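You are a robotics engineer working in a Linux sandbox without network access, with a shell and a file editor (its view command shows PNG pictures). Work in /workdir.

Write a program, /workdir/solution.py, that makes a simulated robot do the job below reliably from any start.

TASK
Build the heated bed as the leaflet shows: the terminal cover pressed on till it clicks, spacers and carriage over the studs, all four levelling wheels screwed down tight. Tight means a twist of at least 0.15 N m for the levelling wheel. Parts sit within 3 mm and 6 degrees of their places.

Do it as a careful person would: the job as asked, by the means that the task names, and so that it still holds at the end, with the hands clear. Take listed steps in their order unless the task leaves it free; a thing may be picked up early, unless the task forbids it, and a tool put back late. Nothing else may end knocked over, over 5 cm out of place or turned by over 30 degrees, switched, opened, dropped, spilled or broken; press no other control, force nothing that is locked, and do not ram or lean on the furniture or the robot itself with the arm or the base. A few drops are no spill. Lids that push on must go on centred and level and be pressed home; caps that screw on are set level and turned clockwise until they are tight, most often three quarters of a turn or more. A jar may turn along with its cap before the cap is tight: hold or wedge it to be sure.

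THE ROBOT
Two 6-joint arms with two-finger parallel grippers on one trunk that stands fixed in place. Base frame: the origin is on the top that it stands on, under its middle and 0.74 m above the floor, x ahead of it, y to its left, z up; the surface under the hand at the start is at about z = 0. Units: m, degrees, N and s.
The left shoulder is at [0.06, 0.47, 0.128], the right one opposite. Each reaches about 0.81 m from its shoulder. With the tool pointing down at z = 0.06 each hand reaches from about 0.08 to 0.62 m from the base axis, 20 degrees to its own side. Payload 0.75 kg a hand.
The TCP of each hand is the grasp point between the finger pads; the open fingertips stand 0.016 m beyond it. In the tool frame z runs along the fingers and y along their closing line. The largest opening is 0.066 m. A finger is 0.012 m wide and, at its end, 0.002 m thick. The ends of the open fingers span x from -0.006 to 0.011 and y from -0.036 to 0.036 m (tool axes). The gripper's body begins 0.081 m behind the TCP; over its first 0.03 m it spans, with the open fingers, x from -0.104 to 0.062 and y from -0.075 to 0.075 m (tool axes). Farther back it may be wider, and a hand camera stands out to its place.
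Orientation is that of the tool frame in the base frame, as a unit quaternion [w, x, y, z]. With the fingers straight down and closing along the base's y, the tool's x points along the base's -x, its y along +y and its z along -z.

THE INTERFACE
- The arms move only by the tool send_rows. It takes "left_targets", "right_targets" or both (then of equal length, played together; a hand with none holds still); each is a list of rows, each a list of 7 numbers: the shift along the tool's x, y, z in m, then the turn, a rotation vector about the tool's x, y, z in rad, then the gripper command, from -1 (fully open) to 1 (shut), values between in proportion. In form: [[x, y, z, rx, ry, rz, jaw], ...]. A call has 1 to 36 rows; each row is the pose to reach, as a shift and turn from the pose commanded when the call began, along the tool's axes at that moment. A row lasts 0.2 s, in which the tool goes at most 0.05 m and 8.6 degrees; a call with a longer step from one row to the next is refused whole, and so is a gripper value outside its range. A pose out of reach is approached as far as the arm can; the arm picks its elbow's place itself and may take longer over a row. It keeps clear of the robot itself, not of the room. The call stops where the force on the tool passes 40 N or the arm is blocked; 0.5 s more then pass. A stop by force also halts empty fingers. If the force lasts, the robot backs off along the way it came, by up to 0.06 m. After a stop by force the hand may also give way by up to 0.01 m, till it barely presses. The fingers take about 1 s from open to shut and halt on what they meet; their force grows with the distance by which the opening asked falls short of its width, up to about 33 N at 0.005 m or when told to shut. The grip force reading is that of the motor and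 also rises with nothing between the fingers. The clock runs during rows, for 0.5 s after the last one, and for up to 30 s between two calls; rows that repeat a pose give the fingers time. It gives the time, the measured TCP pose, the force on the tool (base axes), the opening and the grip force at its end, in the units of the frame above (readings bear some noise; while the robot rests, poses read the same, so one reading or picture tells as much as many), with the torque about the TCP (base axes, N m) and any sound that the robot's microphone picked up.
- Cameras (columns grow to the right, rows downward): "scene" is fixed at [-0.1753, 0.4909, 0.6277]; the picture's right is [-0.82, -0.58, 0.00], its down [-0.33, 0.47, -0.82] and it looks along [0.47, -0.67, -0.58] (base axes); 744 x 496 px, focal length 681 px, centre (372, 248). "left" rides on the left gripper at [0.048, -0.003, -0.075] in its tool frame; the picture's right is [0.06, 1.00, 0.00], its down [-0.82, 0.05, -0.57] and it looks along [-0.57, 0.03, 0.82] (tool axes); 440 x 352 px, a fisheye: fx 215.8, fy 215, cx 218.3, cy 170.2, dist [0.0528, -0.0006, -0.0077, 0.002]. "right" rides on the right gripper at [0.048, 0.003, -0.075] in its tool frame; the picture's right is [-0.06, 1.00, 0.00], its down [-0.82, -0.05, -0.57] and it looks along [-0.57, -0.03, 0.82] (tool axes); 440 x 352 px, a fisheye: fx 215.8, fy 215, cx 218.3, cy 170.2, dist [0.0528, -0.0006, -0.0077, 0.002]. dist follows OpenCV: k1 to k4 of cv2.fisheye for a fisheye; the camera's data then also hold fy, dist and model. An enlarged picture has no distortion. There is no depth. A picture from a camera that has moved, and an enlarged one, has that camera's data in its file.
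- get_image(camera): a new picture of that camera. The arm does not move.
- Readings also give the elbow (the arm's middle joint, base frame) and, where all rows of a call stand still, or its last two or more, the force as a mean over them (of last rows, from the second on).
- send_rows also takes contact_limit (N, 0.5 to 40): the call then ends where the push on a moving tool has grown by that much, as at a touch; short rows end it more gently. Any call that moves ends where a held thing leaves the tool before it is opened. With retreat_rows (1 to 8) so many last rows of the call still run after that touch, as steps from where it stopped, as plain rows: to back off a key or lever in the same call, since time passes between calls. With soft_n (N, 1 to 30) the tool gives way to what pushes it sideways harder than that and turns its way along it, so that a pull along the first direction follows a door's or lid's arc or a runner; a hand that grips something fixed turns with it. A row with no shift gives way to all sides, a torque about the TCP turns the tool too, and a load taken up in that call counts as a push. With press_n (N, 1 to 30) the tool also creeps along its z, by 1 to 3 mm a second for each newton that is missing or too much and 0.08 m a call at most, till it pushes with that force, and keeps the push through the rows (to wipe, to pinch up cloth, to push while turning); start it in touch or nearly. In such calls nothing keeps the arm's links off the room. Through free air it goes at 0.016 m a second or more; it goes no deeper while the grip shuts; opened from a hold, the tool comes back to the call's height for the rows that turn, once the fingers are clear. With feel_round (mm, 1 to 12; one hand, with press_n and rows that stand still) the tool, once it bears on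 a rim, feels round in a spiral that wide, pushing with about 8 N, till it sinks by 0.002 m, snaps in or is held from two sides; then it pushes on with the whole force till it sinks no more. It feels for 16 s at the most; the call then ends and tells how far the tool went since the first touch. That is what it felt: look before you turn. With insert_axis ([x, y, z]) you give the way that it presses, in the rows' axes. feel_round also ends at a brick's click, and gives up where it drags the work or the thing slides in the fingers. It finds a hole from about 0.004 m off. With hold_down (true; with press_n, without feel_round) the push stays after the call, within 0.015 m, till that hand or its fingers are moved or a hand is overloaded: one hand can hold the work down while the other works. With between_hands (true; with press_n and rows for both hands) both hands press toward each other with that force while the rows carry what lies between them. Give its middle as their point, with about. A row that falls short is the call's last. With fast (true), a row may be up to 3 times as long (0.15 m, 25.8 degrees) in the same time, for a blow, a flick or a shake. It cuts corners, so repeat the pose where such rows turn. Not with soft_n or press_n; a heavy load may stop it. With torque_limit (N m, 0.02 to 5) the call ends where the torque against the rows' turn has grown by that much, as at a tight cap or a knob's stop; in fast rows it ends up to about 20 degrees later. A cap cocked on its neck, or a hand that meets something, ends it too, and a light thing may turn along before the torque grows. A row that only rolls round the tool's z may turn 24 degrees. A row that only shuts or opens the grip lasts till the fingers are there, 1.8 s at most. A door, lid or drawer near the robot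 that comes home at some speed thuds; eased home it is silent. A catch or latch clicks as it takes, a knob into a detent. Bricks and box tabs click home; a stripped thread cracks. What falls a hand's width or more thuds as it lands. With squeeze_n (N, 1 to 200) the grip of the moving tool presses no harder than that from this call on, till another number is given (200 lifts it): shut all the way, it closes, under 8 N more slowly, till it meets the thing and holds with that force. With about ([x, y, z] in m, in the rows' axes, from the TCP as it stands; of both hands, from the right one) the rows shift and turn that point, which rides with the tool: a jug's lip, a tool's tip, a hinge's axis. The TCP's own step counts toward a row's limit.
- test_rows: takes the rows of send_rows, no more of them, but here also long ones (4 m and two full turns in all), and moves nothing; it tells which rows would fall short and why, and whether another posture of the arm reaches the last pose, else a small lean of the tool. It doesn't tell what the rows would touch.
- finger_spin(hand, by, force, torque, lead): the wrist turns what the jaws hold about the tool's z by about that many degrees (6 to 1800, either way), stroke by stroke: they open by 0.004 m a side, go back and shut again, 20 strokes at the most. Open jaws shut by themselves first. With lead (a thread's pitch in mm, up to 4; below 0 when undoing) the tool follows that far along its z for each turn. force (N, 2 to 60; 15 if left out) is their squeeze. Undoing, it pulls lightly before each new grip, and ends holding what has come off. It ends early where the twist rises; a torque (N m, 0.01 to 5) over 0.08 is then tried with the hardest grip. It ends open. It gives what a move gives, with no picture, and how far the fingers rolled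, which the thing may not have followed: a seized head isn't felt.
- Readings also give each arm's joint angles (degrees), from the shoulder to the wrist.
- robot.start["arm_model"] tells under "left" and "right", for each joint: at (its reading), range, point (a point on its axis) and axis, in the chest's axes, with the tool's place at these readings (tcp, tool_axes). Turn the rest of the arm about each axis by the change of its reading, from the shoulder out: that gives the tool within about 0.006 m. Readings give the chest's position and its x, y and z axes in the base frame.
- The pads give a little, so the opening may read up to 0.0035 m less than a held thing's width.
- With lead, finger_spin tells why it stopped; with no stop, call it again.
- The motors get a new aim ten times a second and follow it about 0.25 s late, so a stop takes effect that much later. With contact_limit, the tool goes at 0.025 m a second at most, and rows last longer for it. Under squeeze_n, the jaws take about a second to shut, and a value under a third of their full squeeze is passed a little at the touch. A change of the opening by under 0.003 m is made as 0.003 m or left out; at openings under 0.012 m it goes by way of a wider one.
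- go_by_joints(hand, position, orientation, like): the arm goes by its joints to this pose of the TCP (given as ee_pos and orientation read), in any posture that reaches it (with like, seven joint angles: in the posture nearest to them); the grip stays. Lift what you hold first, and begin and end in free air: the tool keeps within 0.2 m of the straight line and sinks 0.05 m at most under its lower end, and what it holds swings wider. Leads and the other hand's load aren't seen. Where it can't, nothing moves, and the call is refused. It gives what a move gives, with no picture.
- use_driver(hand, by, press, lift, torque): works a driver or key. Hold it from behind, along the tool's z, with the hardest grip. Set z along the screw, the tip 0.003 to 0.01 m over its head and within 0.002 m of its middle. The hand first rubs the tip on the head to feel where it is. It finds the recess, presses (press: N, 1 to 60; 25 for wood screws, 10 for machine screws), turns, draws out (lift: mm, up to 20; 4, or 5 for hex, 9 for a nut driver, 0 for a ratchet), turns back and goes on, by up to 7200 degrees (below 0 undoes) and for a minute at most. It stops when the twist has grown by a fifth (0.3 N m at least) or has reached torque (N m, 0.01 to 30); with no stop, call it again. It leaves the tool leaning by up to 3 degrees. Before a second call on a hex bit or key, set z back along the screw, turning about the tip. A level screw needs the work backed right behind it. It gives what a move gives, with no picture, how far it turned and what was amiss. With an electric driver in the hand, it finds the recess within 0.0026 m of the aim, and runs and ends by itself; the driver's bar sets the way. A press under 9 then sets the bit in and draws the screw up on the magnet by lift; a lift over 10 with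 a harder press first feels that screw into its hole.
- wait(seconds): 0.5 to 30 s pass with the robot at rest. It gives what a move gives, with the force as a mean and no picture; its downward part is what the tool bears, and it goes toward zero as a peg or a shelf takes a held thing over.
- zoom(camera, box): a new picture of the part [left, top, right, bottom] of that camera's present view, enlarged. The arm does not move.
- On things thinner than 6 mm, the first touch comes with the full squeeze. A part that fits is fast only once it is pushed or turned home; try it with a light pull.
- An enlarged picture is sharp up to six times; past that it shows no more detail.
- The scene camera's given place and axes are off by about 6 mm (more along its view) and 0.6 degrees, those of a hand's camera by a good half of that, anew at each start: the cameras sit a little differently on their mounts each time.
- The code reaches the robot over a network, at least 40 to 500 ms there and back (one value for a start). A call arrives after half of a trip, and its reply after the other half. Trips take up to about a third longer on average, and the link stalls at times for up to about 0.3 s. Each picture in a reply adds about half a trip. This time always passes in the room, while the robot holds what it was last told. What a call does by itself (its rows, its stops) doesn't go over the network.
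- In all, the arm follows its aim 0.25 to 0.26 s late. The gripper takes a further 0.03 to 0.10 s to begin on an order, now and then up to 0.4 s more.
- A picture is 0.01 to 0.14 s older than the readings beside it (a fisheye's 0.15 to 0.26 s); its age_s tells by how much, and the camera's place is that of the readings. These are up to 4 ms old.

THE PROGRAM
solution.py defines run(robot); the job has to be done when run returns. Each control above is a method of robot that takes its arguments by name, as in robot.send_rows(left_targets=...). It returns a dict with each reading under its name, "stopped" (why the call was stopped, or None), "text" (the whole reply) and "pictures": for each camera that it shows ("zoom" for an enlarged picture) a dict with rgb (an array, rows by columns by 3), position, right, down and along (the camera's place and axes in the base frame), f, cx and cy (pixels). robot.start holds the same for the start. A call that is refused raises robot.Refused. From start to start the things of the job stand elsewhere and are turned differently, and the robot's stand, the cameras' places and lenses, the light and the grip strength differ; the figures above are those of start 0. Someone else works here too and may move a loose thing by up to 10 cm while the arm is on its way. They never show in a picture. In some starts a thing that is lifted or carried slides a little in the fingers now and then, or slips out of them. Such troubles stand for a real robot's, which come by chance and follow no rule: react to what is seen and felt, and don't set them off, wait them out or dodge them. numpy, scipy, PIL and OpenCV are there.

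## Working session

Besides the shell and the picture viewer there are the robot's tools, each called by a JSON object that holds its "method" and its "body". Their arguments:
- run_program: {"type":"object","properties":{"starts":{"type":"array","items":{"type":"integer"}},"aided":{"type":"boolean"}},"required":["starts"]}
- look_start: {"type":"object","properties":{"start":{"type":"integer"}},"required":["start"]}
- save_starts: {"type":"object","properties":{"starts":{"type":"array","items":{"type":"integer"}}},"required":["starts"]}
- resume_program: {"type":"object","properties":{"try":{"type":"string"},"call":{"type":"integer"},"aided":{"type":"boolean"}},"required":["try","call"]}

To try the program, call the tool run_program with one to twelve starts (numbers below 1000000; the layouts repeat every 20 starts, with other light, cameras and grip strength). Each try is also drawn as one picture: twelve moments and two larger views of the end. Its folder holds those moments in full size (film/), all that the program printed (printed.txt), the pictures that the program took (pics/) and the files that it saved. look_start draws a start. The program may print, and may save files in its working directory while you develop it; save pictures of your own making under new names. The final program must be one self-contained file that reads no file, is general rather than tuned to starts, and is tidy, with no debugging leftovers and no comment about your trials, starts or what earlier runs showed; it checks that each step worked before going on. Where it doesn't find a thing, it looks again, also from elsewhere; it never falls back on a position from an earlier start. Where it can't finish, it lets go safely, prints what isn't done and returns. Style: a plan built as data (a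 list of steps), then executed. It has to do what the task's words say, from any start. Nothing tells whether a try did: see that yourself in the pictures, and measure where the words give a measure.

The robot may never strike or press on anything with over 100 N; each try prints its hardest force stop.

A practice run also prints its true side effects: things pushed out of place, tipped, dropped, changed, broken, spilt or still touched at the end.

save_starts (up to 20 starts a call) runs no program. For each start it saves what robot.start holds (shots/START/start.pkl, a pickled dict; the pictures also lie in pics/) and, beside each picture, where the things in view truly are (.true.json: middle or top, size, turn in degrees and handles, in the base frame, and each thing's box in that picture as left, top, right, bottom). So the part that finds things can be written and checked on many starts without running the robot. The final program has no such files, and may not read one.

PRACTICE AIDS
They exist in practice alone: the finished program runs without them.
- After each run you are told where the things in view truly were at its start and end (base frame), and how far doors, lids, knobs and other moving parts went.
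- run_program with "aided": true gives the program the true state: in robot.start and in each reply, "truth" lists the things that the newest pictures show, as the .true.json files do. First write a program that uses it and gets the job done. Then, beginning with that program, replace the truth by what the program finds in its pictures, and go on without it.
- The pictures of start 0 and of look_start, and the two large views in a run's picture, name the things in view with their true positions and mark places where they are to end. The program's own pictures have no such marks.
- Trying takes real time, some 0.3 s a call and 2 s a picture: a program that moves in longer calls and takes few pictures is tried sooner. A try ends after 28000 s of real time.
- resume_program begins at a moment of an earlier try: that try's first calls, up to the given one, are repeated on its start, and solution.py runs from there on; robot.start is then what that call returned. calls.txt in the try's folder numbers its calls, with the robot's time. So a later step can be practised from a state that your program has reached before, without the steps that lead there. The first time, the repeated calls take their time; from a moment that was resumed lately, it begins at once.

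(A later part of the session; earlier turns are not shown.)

{"method": "run_program", "body": {"starts": [43,34,36,32,27], "aided": true}}

```text
start 43: the program ran to its end; ended at 657 s after 355 calls; force stops 0; side effects: none; picture: runs/036_start43/film.png
truly, at the start (base frame, m): silicone spacer middle [0.301, 0.223, 0.009], turned 175.0 degrees; silicone spacer middle [0.25, -0.061, 0.019], turned -4.0 degrees; silicone spacer middle [0.203, 0.128, 0.009], turned 62.0 degrees; silicone spacer middle [0.184, -0.183, 0.009], turned 31.0 degrees; bed carriage middle [0.39, 0.12, 0.019], turned -84.0 degrees; terminal cover middle [0.245, -0.237, 0.017], turned -173.0 degrees; levelling wheel middle [0.335, -0.172, 0.016], turned 56.0 degrees; levelling wheel middle [0.318, -0.28, 0.016], turned -67.0 degrees; levelling wheel middle [0.452, -0.202, 0.016], turned -81.0 degrees; levelling wheel middle [0.452, -0.13, 0.016], turned -33.0 degrees; heated bed middle [0.35, -0.06, 0.027], turned -90.0 degrees; bed kit board middle [0.35, -0.06, 0.008], turned -90.0 degrees; heated bed leaflet middle [0.617, -0.04, 0.133], turned -84.0 degrees; folded teal t-shirt middle [0.322, -0.5, 0.052], turned -90.0 degrees; folded teal t-shirt middle [0.333, -0.501, 0.031], turned -89.0 degrees; folded teal t-shirt middle [0.324, -0.498, 0.01], turned -91.0 degrees
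truly, at the end (base frame, m): silicone spacer middle [0.391, -0.109, 0.023], turned 35.0 degrees; silicone spacer middle [0.311, -0.108, 0.023], turned 84.0 degrees; silicone spacer middle [0.31, -0.013, 0.023], turned -128.0 degrees; silicone spacer middle [0.392, -0.014, 0.023], turned 28.0 degrees; bed carriage middle [0.351, -0.062, 0.04], turned -90.0 degrees; terminal cover middle [0.397, -0.061, 0.02], turned 90.0 degrees; levelling wheel middle [0.335, -0.172, 0.016], turned 56.0 degrees; levelling wheel middle [0.318, -0.28, 0.016], turned -67.0 degrees; levelling wheel middle [0.452, -0.202, 0.016], turned -81.0 degrees; levelling wheel middle [0.452, -0.13, 0.016], turned -33.0 degrees; teal t-shirt middle [0.365, 0.423, 0.039], its own corners (two of the hem, then the upper outer ends) [[0.361, 0.343, 0.006], [0.342, 0.419, 0.005], [0.464, 0.44, 0.005], [0.292, 0.363, 0.007]], the middle of its top edge [0.418, 0.514, 0.005], 17% lying open; folded teal t-shirt middle [0.322, -0.5, 0.052], turned -90.0 degrees; washing tub middle [0.375, 0.415, 0.03], turned 0.0 degrees; folded teal t-shirt middle [0.333, -0.501, 0.031], turned -89.0 degrees; folded teal t-shirt middle [0.324, -0.498, 0.01], turned -91.0 degrees; heated bed middle [0.351, -0.061, 0.027], turned -90.0 degrees
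put a spacer over stud 1: the spacer has been moved
The bed is built.

start 34: the program ran to its end; ended at 694 s after 420 calls; force stops 0; side effects: none; picture: runs/036_start34/film.png
truly, at the start (base frame, m): silicone spacer middle [0.218, 0.22, 0.009], turned 159.0 degrees; silicone spacer middle [0.201, 0.113, 0.009], turned -107.0 degrees; silicone spacer middle [0.288, 0.15, 0.019], turned 36.0 degrees; silicone spacer middle [0.302, 0.104, 0.019], turned 79.0 degrees; bed carriage middle [0.4, 0.157, 0.019], turned -108.0 degrees; terminal cover middle [0.219, -0.044, 0.014], turned -170.0 degrees; levelling wheel middle [0.448, -0.273, 0.016], turned -40.0 degrees; levelling wheel middle [0.379, -0.258, 0.016], turned 163.0 degrees; levelling wheel middle [0.454, -0.02, 0.016], turned -11.0 degrees; levelling wheel middle [0.417, -0.16, 0.016], turned -168.0 degrees; heated bed middle [0.35, -0.06, 0.027], turned -90.0 degrees; bed kit board middle [0.35, -0.06, 0.008], turned -90.0 degrees; teal t-shirt middle [0.365, 0.423, 0.039], its own corners (two of the hem, then the upper outer ends) [[0.361, 0.343, 0.006], [0.342, 0.419, 0.005], [0.464, 0.44, 0.005], [0.292, 0.363, 0.007]], the middle of its top edge [0.418, 0.514, 0.005], 17% lying open; heated bed leaflet middle [0.636, -0.136, 0.133], turned -95.0 degrees; washing tub middle [0.375, 0.415, 0.03], turned 0.0 degrees; folded teal t-shirt middle [0.322, -0.5, 0.052], turned -90.0 degrees
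truly, at the end (base frame, m): silicone spacer middle [0.391, -0.107, 0.023], turned 35.0 degrees; silicone spacer middle [0.39, -0.011, 0.023], turned -111.0 degrees; silicone spacer middle [0.31, -0.012, 0.023], turned -75.0 degrees; silicone spacer middle [0.312, -0.108, 0.023], turned -119.0 degrees; bed carriage middle [0.352, -0.06, 0.04], turned 91.0 degrees; terminal cover middle [0.397, -0.059, 0.02], turned -89.0 degrees; levelling wheel middle [0.448, -0.273, 0.016], turned -40.0 degrees; levelling wheel middle [0.379, -0.258, 0.016], turned 163.0 degrees; levelling wheel middle [0.454, -0.02, 0.016], turned -11.0 degrees; levelling wheel middle [0.417, -0.16, 0.016], turned -168.0 degrees; teal t-shirt middle [0.365, 0.423, 0.039], its own corners (two of the hem, then the upper outer ends) [[0.361, 0.343, 0.006], [0.342, 0.419, 0.005], [0.464, 0.44, 0.005], [0.292, 0.363, 0.007]], the middle of its top edge [0.418, 0.514, 0.005], 17% lying open; folded teal t-shirt middle [0.322, -0.5, 0.052], turned -90.0 degrees; washing tub middle [0.375, 0.415, 0.03], turned 0.0 degrees; folded teal t-shirt middle [0.333, -0.501, 0.031], turned -89.0 degrees; folded teal t-shirt middle [0.324, -0.498, 0.01], turned -91.0 degrees; heated bed middle [0.351, -0.06, 0.027], turned -89.0 degrees
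press the terminal cover on: the terminal cover sits badly in the fingers
put a spacer over stud 1: the spacer keeps catching
put a spacer over stud 4: the spacer has been moved
The bed is built.

start 36: the program ran to its end; ended at 533 s after 314 calls; force stops 0; side effects: none; picture: runs/036_start36/film.png
truly, at the start (base frame, m): silicone spacer middle [0.405, 0.223, 0.008], turned -179.0 degrees; silicone spacer middle [0.266, -0.023, 0.019], turned 173.0 degrees; silicone spacer middle [0.239, -0.065, 0.019], turned 122.0 degrees; silicone spacer middle [0.272, 0.138, 0.019], turned 21.0 degrees; bed carriage middle [0.381, 0.083, 0.019], turned -84.0 degrees; terminal cover middle [0.244, 0.033, 0.017], turned 37.0 degrees; levelling wheel middle [0.467, -0.274, 0.016], turned -108.0 degrees; levelling wheel middle [0.329, -0.177, 0.016], turned 19.0 degrees; levelling wheel middle [0.447, -0.184, 0.016], turned 124.0 degrees; levelling wheel middle [0.391, -0.194, 0.016], turned 3.0 degrees; heated bed middle [0.35, -0.06, 0.027], turned -90.0 degrees; bed kit board middle [0.35, -0.06, 0.008], turned -90.0 degrees; folded teal t-shirt middle [0.322, -0.5, 0.052], turned -90.0 degrees; folded teal t-shirt middle [0.333, -0.501, 0.031], turned -89.0 degrees; teal t-shirt middle [0.365, 0.423, 0.039], its own corners (two of the hem, then the upper outer ends) [[0.361, 0.343, 0.006], [0.342, 0.419, 0.005], [0.464, 0.44, 0.005], [0.292, 0.363, 0.007]], the middle of its top edge [0.418, 0.514, 0.005], 17% lying open; folded teal t-shirt middle [0.324, -0.498, 0.01], turned -91.0 degrees
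truly, at the end (base frame, m): silicone spacer middle [0.392, -0.107, 0.023], turned 69.0 degrees; silicone spacer middle [0.311, -0.108, 0.023], turned -95.0 degrees; silicone spacer middle [0.39, -0.012, 0.023], turned 105.0 degrees; silicone spacer middle [0.311, -0.012, 0.023], turned 166.0 degrees; bed carriage middle [0.352, -0.059, 0.04], turned -90.0 degrees; terminal cover middle [0.397, -0.06, 0.02], turned -90.0 degrees; levelling wheel middle [0.467, -0.274, 0.016], turned -108.0 degrees; levelling wheel middle [0.269, -0.17, 0.016], turned 19.0 degrees; levelling wheel middle [0.447, -0.184, 0.016], turned 124.0 degrees; levelling wheel middle [0.391, -0.194, 0.016], turned 3.0 degrees; teal t-shirt middle [0.365, 0.423, 0.039], its own corners (two of the hem, then the upper outer ends) [[0.361, 0.343, 0.006], [0.342, 0.419, 0.005], [0.464, 0.44, 0.005], [0.292, 0.363, 0.007]], the middle of its top edge [0.418, 0.514, 0.005], 17% lying open; folded teal t-shirt middle [0.322, -0.5, 0.052], turned -90.0 degrees; washing tub middle [0.375, 0.415, 0.03], turned 0.0 degrees; folded teal t-shirt middle [0.333, -0.501, 0.031], turned -89.0 degrees; folded teal t-shirt middle [0.324, -0.498, 0.01], turned -91.0 degrees; heated bed middle [0.351, -0.06, 0.027], turned -90.0 degrees
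put the carriage over the studs: the fingers don't hold the carriage as they should
put the carriage over the studs: stopped in row 1 (left hand): the held thing left the tool; the commanded pose is now the measured one
The bed is built.

start 32: the program ran to its end; ended at 604 s after 325 calls; force stops 0; side effects: none; picture: runs/036_start32/film.png
truly, at the start (base frame, m): silicone spacer middle [0.284, 0.22, 0.009], turned 20.0 degrees; silicone spacer middle [0.265, 0.093, 0.019], turned 1.0 degrees; silicone spacer middle [0.208, -0.003, 0.009], turned 113.0 degrees; silicone spacer middle [0.297, 0.102, 0.019], turned -147.0 degrees; bed carriage middle [0.405, 0.141, 0.019], turned -67.0 degrees; terminal cover middle [0.259, -0.238, 0.017], turned 97.0 degrees; levelling wheel middle [0.308, -0.254, 0.016], turned 71.0 degrees; levelling wheel middle [0.453, -0.169, 0.016], turned -112.0 degrees; levelling wheel middle [0.473, -0.257, 0.016], turned 87.0 degrees; levelling wheel middle [0.403, -0.28, 0.016], turned -21.0 degrees; heated bed middle [0.35, -0.06, 0.027], turned -90.0 degrees; bed kit board middle [0.35, -0.06, 0.008], turned -90.0 degrees; heated bed leaflet middle [0.647, -0.006, 0.133], turned -92.0 degrees; teal t-shirt middle [0.365, 0.423, 0.039], its own corners (two of the hem, then the upper outer ends) [[0.361, 0.343, 0.006], [0.342, 0.419, 0.005], [0.464, 0.44, 0.005], [0.292, 0.363, 0.007]], the middle of its top edge [0.418, 0.514, 0.005], 17% lying open; washing tub middle [0.375, 0.415, 0.03], turned 0.0 degrees; folded teal t-shirt middle [0.322, -0.5, 0.052], turned -90.0 degrees
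truly, at the end (base frame, m): silicone spacer middle [0.392, -0.107, 0.023], turned -68.0 degrees; silicone spacer middle [0.312, -0.108, 0.023], turned 154.0 degrees; silicone spacer middle [0.392, -0.012, 0.023], turned 157.0 degrees; silicone spacer middle [0.31, -0.012, 0.023], turned 18.0 degrees; bed carriage middle [0.352, -0.06, 0.04], turned -90.0 degrees; terminal cover middle [0.397, -0.06, 0.02], turned 90.0 degrees; levelling wheel middle [0.308, -0.254, 0.016], turned 71.0 degrees; levelling wheel middle [0.453, -0.169, 0.016], turned -112.0 degrees; levelling wheel middle [0.473, -0.257, 0.016], turned 87.0 degrees; levelling wheel middle [0.403, -0.28, 0.016], turned -21.0 degrees; teal t-shirt middle [0.365, 0.423, 0.039], its own corners (two of the hem, then the upper outer ends) [[0.361, 0.343, 0.006], [0.342, 0.419, 0.005], [0.464, 0.44, 0.005], [0.292, 0.363, 0.007]], the middle of its top edge [0.418, 0.514, 0.005], 17% lying open; folded teal t-shirt middle [0.322, -0.5, 0.052], turned -90.0 degrees; washing tub middle [0.375, 0.415, 0.03], turned 0.0 degrees; folded teal t-shirt middle [0.333, -0.501, 0.031], turned -89.0 degrees; folded teal t-shirt middle [0.324, -0.498, 0.01], turned -91.0 degrees; heated bed middle [0.351, -0.06, 0.027], turned -90.0 degrees
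The bed is built.

start 27: the program ran to its end; ended at 510 s after 291 calls; force stops 0; side effects: none; picture: runs/036_start27/film.png
truly, at the start (base frame, m): silicone spacer middle [0.232, 0.204, 0.019], turned 5.0 degrees; silicone spacer middle [0.252, 0.015, 0.019], turned 159.0 degrees; silicone spacer middle [0.269, -0.021, 0.019], turned 68.0 degrees; silicone spacer middle [0.194, 0.025, 0.009], turned 97.0 degrees; bed carriage middle [0.376, 0.094, 0.019], turned 60.0 degrees; terminal cover middle [0.261, -0.23, 0.017], turned 124.0 degrees; levelling wheel middle [0.473, -0.184, 0.016], turned 99.0 degrees; levelling wheel middle [0.323, -0.264, 0.016], turned -159.0 degrees; levelling wheel middle [0.463, -0.098, 0.016], turned -115.0 degrees; levelling wheel middle [0.394, -0.239, 0.016], turned -95.0 degrees; heated bed middle [0.35, -0.06, 0.027], turned -90.0 degrees; bed kit board middle [0.35, -0.06, 0.008], turned -90.0 degrees; teal t-shirt middle [0.365, 0.423, 0.039], its own corners (two of the hem, then the upper outer ends) [[0.361, 0.343, 0.006], [0.342, 0.419, 0.005], [0.464, 0.44, 0.005], [0.292, 0.363, 0.007]], the middle of its top edge [0.418, 0.514, 0.005], 17% lying open; washing tub middle [0.375, 0.415, 0.03], turned 0.0 degrees; heated bed leaflet middle [0.632, -0.023, 0.133], turned -96.0 degrees; folded teal t-shirt middle [0.322, -0.5, 0.052], turned -90.0 degrees
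truly, at the end (base frame, m): silicone spacer middle [0.392, -0.107, 0.023], turned -50.0 degrees; silicone spacer middle [0.312, -0.108, 0.023], turned -18.0 degrees; silicone spacer middle [0.392, -0.011, 0.023], turned 38.0 degrees; silicone spacer middle [0.311, -0.012, 0.023], turned -3.0 degrees; bed carriage middle [0.352, -0.059, 0.04], turned 90.0 degrees; terminal cover middle [0.398, -0.059, 0.02], turned 90.0 degrees; levelling wheel middle [0.473, -0.184, 0.016], turned 99.0 degrees; levelling wheel middle [0.323, -0.264, 0.016], turned -159.0 degrees; levelling wheel middle [0.463, -0.098, 0.016], turned -115.0 degrees; levelling wheel middle [0.394, -0.239, 0.016], turned -95.0 degrees; teal t-shirt middle [0.365, 0.423, 0.039], its own corners (two of the hem, then the upper outer ends) [[0.361, 0.343, 0.006], [0.342, 0.419, 0.005], [0.464, 0.44, 0.005], [0.292, 0.363, 0.007]], the middle of its top edge [0.418, 0.514, 0.005], 17% lying open; folded teal t-shirt middle [0.322, -0.5, 0.052], turned -90.0 degrees; folded teal t-shirt middle [0.333, -0.501, 0.031], turned -89.0 degrees; washing tub middle [0.375, 0.415, 0.03], turned 0.0 degrees; folded teal t-shirt middle [0.324, -0.498, 0.01], turned -91.0 degrees; heated bed middle [0.352, -0.059, 0.027], turned -90.0 degrees
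put a spacer over stud 2: the spacer has been moved
The bed is built.
```

```bash
cd /workdir && python3 dev/lu.py runs/036*/log.txt; grep -h "= truth" runs/036*/log.txt
```

```text
036_start27 cover r   0 held [-0.1 -0.8] pitch -0.6 st [2] bed [-0.1  0.1] z 13.9 0.9/3.0 -0.4/3.7 1.5/6.5
036_start27 space r -10 held [-0.5 -0.1] pitch 0.2 st [3, 5] bed [-0.3 -1.7] z 13.7 1.8/2.4 1.6/3.2 -0.2/2.1 2.2/6.8
036_start27 space r   0 held [-1.4  0.7] pitch 0.0 st [2] bed [0. 0.] z 13.9 0.6/1.8 -0.7/2.2 1.8/9.8
036_start27 space l   0 held [-0.7 -0.3] pitch 0.0 st [3] bed [ 0.3 -0.2] z 13.8 1.2/2.0 0.8/2.6 2.1/10.1
036_start27 space r   0 held [-0.2  0.1] pitch -0.0 st [1] bed [0.6 0.9] z 15.3 0.7/1.8 0.0/1.6 0.8/5.6
036_start27 carri l -20 held [-0.3 -0.3] pitch -0.5 st [2] bed [0.  0.1] z 13.3 -0.6/1.4 0.9/1.9 2.1/6.9
036_start32 cover r   0 held [-0.1 -0.4] pitch -0.6 st [6] bed [0.3 0. ] z 13.9 1.0/2.9 0.2/5.2 2.1/8.9
036_start32 space r -10 held [ 0.8 -0.1] pitch 0.8 st [4, 1] bed [ 0.  -0.3] z 13.9 -0.3/2.4 -0.8/3.0 0.2/2.6 2.4/7.3
036_start32 space r -20 held [-1.5  0.2] pitch 0.7 st [4, 3] bed [0.3 0.6] z 13.8 -0.4/2.1 -0.6/3.1 1.2/2.8 2.5/9.7
036_start32 space l   0 held [-2.7 -0.4] pitch 0.0 st [2] bed [0.  0.5] z 13.9 0.7/2.5 5.4/10.6 W 0.7/5.4
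036_start32 space r   0 held [0.  0.2] pitch -0.0 st [3, 5, 4, 3] bed [ 0.2 -0.2] z 13.3 0.2/2.1 0.8/3.3 -0.0/2.2 0.2/3.4 -1.1/2.4 2.5/4.6
036_start32 carri l -20 held [0.3 0.1] pitch 0.1 st [7, 3] bed [ 0.1 -0.3] z 13.8 -0.8/1.2 1.5/1.6 -1.1/-0.1 2.6/3.4
036_start34 cover r   0 held [ 0.2 -1. ] pitch -0.0 st [4] bed [-0.5  0.2] z 13.9 -0.5/2.7 -0.1/3.1 1.8/7.8
036_start34 space r -20 held [-0.4 -1.5] pitch -0.5 st [1] bed [ 0.5 -0.1] z 13.2 -0.0/3.3 7.8/11.7 W
036_start34 space r -20 held [-0.2 -1.9] pitch -0.5 st [3] bed [ 0.5 -0.2] z 13.0 -0.4/3.1 8.1/13.3 W
036_start34 space r -20 held [ 0.  -2.2] pitch -0.5 st [2, 3] bed [ 0.  -0.5] z 13.2 -1.1/2.4 0.7/3.8 8.0/12.4 W
036_start34 space r -20 held [ 0.1 -2.4] pitch -1.1 st [2] bed [-0.1 -0.2] z 13.1 -0.6/1.8 7.7/13.6 W
036_start34 space r -10 held [-0.1 -0.6] pitch 0.8 st [3, 1, 3] bed [0.4 0.1] z 13.8 -0.9/2.7 -2.3/2.2 -0.1/2.8 1.0/2.6 2.4/6.9
036_start34 space r -20 held [-0.7 -0.9] pitch -0.5 st [2, 1] bed [0.8 1.5] z 13.0 0.6/2.8 0.0/2.1 7.9/14.2 W 4.5/4.1
036_start34 space l   0 held [ 1.2 -0.8] pitch 0.6 st [1, 2] bed [ 0.2 -0.6] z 13.4 -0.1/2.6 0.4/2.5 6.1/13.1 W 4.4/2.7
036_start34 space r   0 held [-0.3 -1.9] pitch 0.0 st [1, 3] bed [-0.1  0.9] z 13.2 -1.6/2.9 0.3/4.2 0.3/3.0 2.4/8.7
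036_start34 carri l  20 held [ 1.2 -0.9] pitch 1.7 st [4] bed [ 0.9 -0.3] z 15.3 0.4/1.6 0.7/2.3 3.2/8.5
036_start36 cover r   0 held [-0.2 -1.5] pitch 0.0 st [3] bed [ 0.1 -0.1] z 13.5 0.4/3.1 -0.0/2.3 1.8/7.0
036_start36 space r -10 held [0.2 0. ] pitch 0.2 st [2] bed [ 0.1 -0.2] z 13.3 -0.4/2.2 -0.7/1.6 2.6/6.7
036_start36 space r   0 held [-0.9  0.3] pitch 0.6 st [4, 1] bed [0.  0.3] z 13.9 -0.2/2.3 0.0/2.6 0.8/3.2 1.6/7.9
036_start36 space l   0 held [-1.9 -0.5] pitch -0.0 st [1] bed [0.2 0.1] z 13.2 0.1/2.2 6.0/13.4 W 2.0/12.8
036_start36 space r   0 held [-1.  -0.2] pitch -0.0 st [1, 2] bed [-0.3  0.3] z 13.3 0.4/3.3 -0.1/2.5 0.7/3.5 1.7/7.4
036_start36 carri r   0 held [-0.4 -3.8] pitch 1.1 st [4] bed [0.  0.1] z 13.5 -0.7/2.7 -0.5/2.8 3.5/5.9
036_start43 cover r   0 held [-0.3  1.8] pitch -0.0 st [4, 2] bed [0.1 0.1] z 14.3 -1.3/2.1 -0.9/2.8 -0.2/2.1 1.5/4.7
036_start43 space r -10 held [-1.4  2.5] pitch 0.2 st [5, 2, 6, 2, 3, 6] bed [ 0.6 -0.8] z 14.6 0.6/2.0 -2.5/0.8 -1.4/2.0 -3.5/0.6 0.3/3.1 -0.4/2.5 5.5/10.6 W 6.1/2.6 W
036_start43 space r   0 held [-1.3  0.9] pitch 0.0 st [2] bed [-0.1  0.3] z 15.3 0.1/1.7 5.3/8.5 W 4.6/3.6
036_start43 space l   0 held [-1.1  0.3] pitch -0.0 st [2] bed [-0.7  1.1] z 15.2 -0.3/0.9 6.6/6.2 W 1.4/10.3
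036_start43 space r   0 held [-1.1  0. ] pitch 0.0 st [1, 1, 2] bed [0.3 0.2] z 13.8 -0.9/2.4 0.2/2.8 0.3/2.1 -0.1/2.0 1.7/6.2
036_start43 carri l -20 held [ 0.5 -0.6] pitch 0.1 st [1, 6] bed [ 0.1 -0.1] z 13.0 -1.0/2.2 1.3/1.2 10.2/11.6 W
036_start43 carri l -20 held [ 0.4 -0.8] pitch -0.5 st [4, 2] bed [-1.   0.1] z 13.1 -0.2/1.6 0.1/2.0 0.4/1.8 4.7/6.8
  = truth cover [0. 0.] foot 0.028 tilt 0 yaw 90.0 -90.0
  = truth spacer [0. 1.] foot 0.049 tilt 1 yaw 38.0 -90.0
  = truth spacer [0. 0.] foot 0.048 tilt 1 yaw -18.0 -90.0
  = truth spacer [-1.  0.] foot 0.049 tilt 1 yaw -3.0 -90.0
  = truth spacer [-1.  0.] foot 0.047 tilt 1 yaw -50.0 -90.0
  = truth carriage [-1.  0.] foot 0.047 tilt 1 yaw 90.0 -90.0
  = truth cover [-1.  0.] foot 0.027 tilt 0 yaw 90.0 -90.0
  = truth spacer [0. 0.] foot 0.046 tilt 1 yaw 156.0 -90.0
  = truth spacer [1. 1.] foot 0.046 tilt 2 yaw 154.0 -90.0
  = truth spacer [0. 0.] foot 0.049 tilt 1 yaw 19.0 -90.0
  = truth spacer [1. 0.] foot 0.047 tilt 0 yaw -68.0 -90.0
  = truth carriage [1. 0.] foot 0.048 tilt 1 yaw -90.0 -90.0
  = truth cover [0. 0.] foot 0.026 tilt 0 yaw -90.0 -90.0
  = truth spacer [-3.  2.] foot 0.046 tilt 2 yaw -143.0 -90.0
  = truth spacer [-3.  1.] foot 0.046 tilt 4 yaw -143.0 -90.0
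  = truth spacer [-2.  3.] foot 0.047 tilt 3 yaw -145.0 -90.0
  = truth spacer [-2.  1.] foot 0.045 tilt 4 yaw -145.0 -90.0
  = truth spacer [-1.  0.] foot 0.047 tilt 2 yaw -112.0 -90.0
  = truth spacer [ 1. -1.] foot 0.046 tilt 1 yaw -119.0 -90.0
  = truth spacer [-1. -1.] foot 0.048 tilt 1 yaw -75.0 -90.0
  = truth spacer [-0.8 -0.7] foot 0.047 tilt 0 yaw 35.0 -89.0
  = truth carriage [ 0. -1.] foot 0.046 tilt 1 yaw 91.0 -89.0
  = truth cover [-1. -1.] foot 0.026 tilt 0 yaw -90.0 -90.0
  = truth spacer [0. 0.] foot 0.046 tilt 1 yaw 105.0 -90.0
  = truth spacer [1. 0.] foot 0.047 tilt 1 yaw -95.0 -90.0
  = truth spacer [1. 0.] foot 0.047 tilt 2 yaw 166.0 -90.0
  = truth spacer [0. 1.] foot 0.048 tilt 179 yaw 68.0 -90.0
  = truth carriage [1. 1.] foot 0.042 tilt 3 yaw -90.0 -90.0
  = truth cover [0. 0.] foot 0.026 tilt 0 yaw 90.0 -90.0
  = truth spacer [1. 0.] foot 0.048 tilt 3 yaw 28.0 -90.0
  = truth spacer [0. 0.] foot 0.048 tilt 1 yaw 82.0 -90.0
  = truth spacer [-2.  0.] foot 0.048 tilt 0 yaw -122.0 -90.0
  = truth spacer [0. 0.] foot 0.047 tilt 0 yaw 36.0 -90.0
  = truth carriage [ 1. -1.] foot 0.045 tilt 1 yaw -90.0 -90.0
  = truth carriage [-1.  1.] foot 0.044 tilt 1 yaw -90.0 -90.0
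```

```bash
cd /workdir && cat dev/wrap.py | head -150; cat dev/lg.sh; ls runs/036_start34
```

```text
"""dev wrapper: logs calls, pictures and fits"""
import sys,pickle,time,numpy as np,cv2
sys.path.insert(0,'/workdir/dev')
import sol, dbg
from sol import *
class Rec:
    def __init__(s,robot):
        s._r=robot; s.start=robot.start; s.Refused=robot.Refused; s.n=0; s.f=open('log.txt','w'); s.truth=None; s.flush=lambda:None
    def log(s,*a): print(*a,file=s.f,flush=True)
    def checkpoint(s,J):
        for a in J.arms: a.robot=None
        os.makedirs('ck',exist_ok=True); pickle.dump(J,open(f'ck/{s.n}.pkl','wb')); s.log('checkpoint',s.n)
        for a in J.arms: a.robot=s
    def __getattr__(s,name):
        fn=getattr(s._r,name)
        def g(**kw):
            s.flush(); r=fn(**kw); s.n+=1
            if 'truth' in r: s.truth=r['truth']
            o=' '.join(k[0].upper()+str(len(v)) if k.endswith('targets') else f'{k}={v}' for k,v in kw.items())
            h='left' if 'left_targets' in kw or kw.get('hand')=='left' else 'right'
            if h+'_ee_pos' in r and name not in('zoom','get_image'):
                extra=[l for l in r['text'].split('\n') if not l.startswith(('clock','left_','right_','chest','right joints','left joints'))]
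                s.log(f"#{s.n} t={r['clock']:.0f}",name,o,(np.array(r[h+'_ee_pos'])*1e3).round(1),'F',np.array(r[h+'_wrist_force']),'Tz',r[h+'_torque'][2],'gap',round(r[h+'_finger_gap']*1e3,1),r[h+'_gripper_force'],*extra)
            else: s.log(f'#{s.n}',name,o)
            return r
        return g

import os,traceback,functools
NAMES={id(MAT):'mat',id(COVER_SHAPE):'cover',id(SPACER_SHAPE):'spacer',id(WHEEL_SHAPE):'wheel',id(CARRIAGE_SHAPE):'carriage'}
def instrument(R):
    os.makedirs('fits',exist_ok=True); real=sol.fit; cur={}
    def flush():
        if cur:
            v=cur['view']; b=max(cur['res'],key=lambda r:r[0][1]); (T,sc),shape,guess=b[0],b[1],b[2]
            R.log(f"   fit#{cur['n']}",NAMES.get(id(shape),'fingers'),f"n={len(cur['res'])} score={sc:.2f}",unframe(T)[:3].round(1),'d',difference(T,guess).round(1),'tilt',round(tilt(T),1))
            cv2.imwrite(f"fits/{cur['n']:04d}_{NAMES.get(id(shape),'f')}.png",dbg.draw(v,[(shape,guess,(255,0,0)),(shape,T,(0,255,0))],f"#{cur['n']} {sc:.2f}",1.3))
            rgb=v.rgb; v.rgb=rgb.astype(np.uint8)
            pickle.dump((v,[(r[0],NAMES.get(id(r[1]),r[1]),r[2],[getattr(x,'__name__',x) for x in r[3]]) for r in cur['res']]),open(f"fits/{cur['n']:04d}.pkl",'wb')); v.rgb=rgb
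            cur.clear()
    def fit(view,shape,guess,*a,**k):
        if cur and (cur['view'] is not view or len(cur['res'][0][1])!=len(shape)): flush()
        r=real(view,shape,guess,*a,**k)
        cur.setdefault('view',view); cur.setdefault('n',R.n); cur.setdefault('res',[]).append((r,shape,guess,a)); return r
    sol.fit=fit; R.flush=flush
    def trace(cls,name,show=None):
        f=getattr(cls,name)
        @functools.wraps(f)
        def g(self,*a,**k):
            if name not in('settle','lower','see_held','see_bed','survey','close_on','press'): flush(); R.log('>',name,*[getattr(getattr(x,'kind',x),'name',getattr(x,'side','')) for x in a if not isinstance(x,np.ndarray)])
            n=R.n
            try: r=f(self,*a,**k)
            except Setback as e: flush(); raise
            flush()
            if show and (name!='survey' or R.n>n): R.log('  =',name,*show(self,r,a,R.n-n))
            return r
        setattr(cls,name,g)
    for n in('inspect','pick_up','set_down','line_up','see_bed','let_go','see_tipped_cover','tighten','press_home','close_on','take_again'): trace(Job,n)
    trace(Job,'stroke',lambda s,r,a,n:r)
    trace(Job,'see_held',lambda s,r,a,n:(s.hold.pose[:3,3].round(1),'axis',s.hold.pose[:3,2].round(2),'gap',round(s.hold.arm.gap(),1)))
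    trace(Job,'see_seat',lambda s,r,a,n:(r[1] and round(r[1],1),))
    trace(Job,'calibrate',lambda s,r,a,n:(a[0].error,unframe(s.bed)))
    trace(Job,'survey',lambda s,r,a,n:[(p.kind.name.split()[-1][:2],*p.pose[:2,3].round().astype(int).tolist()) for p in s.loose] if n else '')
    trace(Arm,'settle',lambda s,r,a,n:(n,difference(s.pose(),a[0]).round(1)))
    trace(Arm,'lower',lambda s,r,a,n:(round(r,1),'F',s.force()))
    trace(Arm,'press',lambda s,r,a,n:(r,n))
    trace(Arm,'wiggle')
    pg=sol.plan_grip
    def plan_grip(*a):
        t=time.time(); r=pg(*a); R.log('  = plan',r[0].arm.side,'lean',r[0].lean,'cost',round(r[0].cost,1),'direct',r[1],'closing',(a[2].pose[:3,:3]@r[0].closing).round(2),f'{time.time()-t:.1f}s'); return r
    sol.plan_grip=plan_grip
    co=Job.carry_out
    def carry_out(self,step):
        flush(); R.checkpoint(self); R.log('=====',step.name); return co(self,step)
    Job.carry_out=carry_out
    def pr(*a): flush(); R.log('** SAY',*a); print(*a)
    sol.print=pr

def main(robot,ck=None,first=0):
    R=Rec(robot); instrument(R)
    if ck:
        R.n=int(os.path.basename(ck)[:-4]); J=restore(R,'/workdir/runs/'+ck); sol.PLAN=PLAN[len(J.fitted):]; sol.Job=lambda r:(setattr(sol,'Job',Job),J)[1]
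    try: sol.run(R)
    except Exception: R.flush(); R.log(traceback.format_exc()); print('CRASH',traceback.format_exc()[-600:])
    R.flush()

def restore(R,path):
    J=pickle.load(open(path,'rb')); K={k.name:k for k in(COVER,SPACER,CARRIAGE,WHEEL)}
    for p in J.loose+J.fitted+[h for h in(J.hold,J.placed) if h]: p.kind=K[p.kind.name]
    for a in J.arms: a.robot=R; a.__dict__.setdefault('clicked',False); a.__dict__.setdefault('drag',0.06)
    J.__dict__.setdefault('surveyed',True)
    return J

def inject(seed,which):
    """dev only: drop the part once on its way, for the steps named"""
    rng=np.random.default_rng(seed); lu=Job.line_up; done=set()
    def line_up(self,step,offset):
        key=[w for w in which if w in step.name and w not in done]
        if key:
            done.add(key[0]); arm=self.hold.arm
            end=raised(self.hold.seated(self.bed),step.entry+35); e=arm.to_read(end)
            corners=[arm.aim,raised(arm.aim,max(0,TRAVEL_HEIGHT-arm.aim[2,3])),raised(e,max(0,TRAVEL_HEIGHT-e[2,3])),e]
            reads=[r for p in zip(corners,corners[1:]) for r in arm.line(*p)]
            n=int(rng.integers(1,len(reads)+1)); arm.run_through(reads[:n][:36])
            sol.print('INJECTED DROP at',arm.pose()[:3,3].round())
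            arm.set_gap(self.hold.width+8); arm.set_gap(0); raise Setback('slipped')
        return lu(self,step,offset)
    Job.line_up=line_up
#!/bin/bash
# usage: lg.sh run [from-pattern]  : compact log
grep -v '^#' /workdir/runs/$1/log.txt | sed -n "/${2:-inspect}/,\$p" | grep -v '^ *File\|^ *[~^]*$' | sed 's/  */ /g; s/\[ /[/g; s/np.float64//g' | cut -c1-${3:-150}
calls.txt
ck
film
film.png
fits
log.txt
pics
printed.txt
solution.py
```

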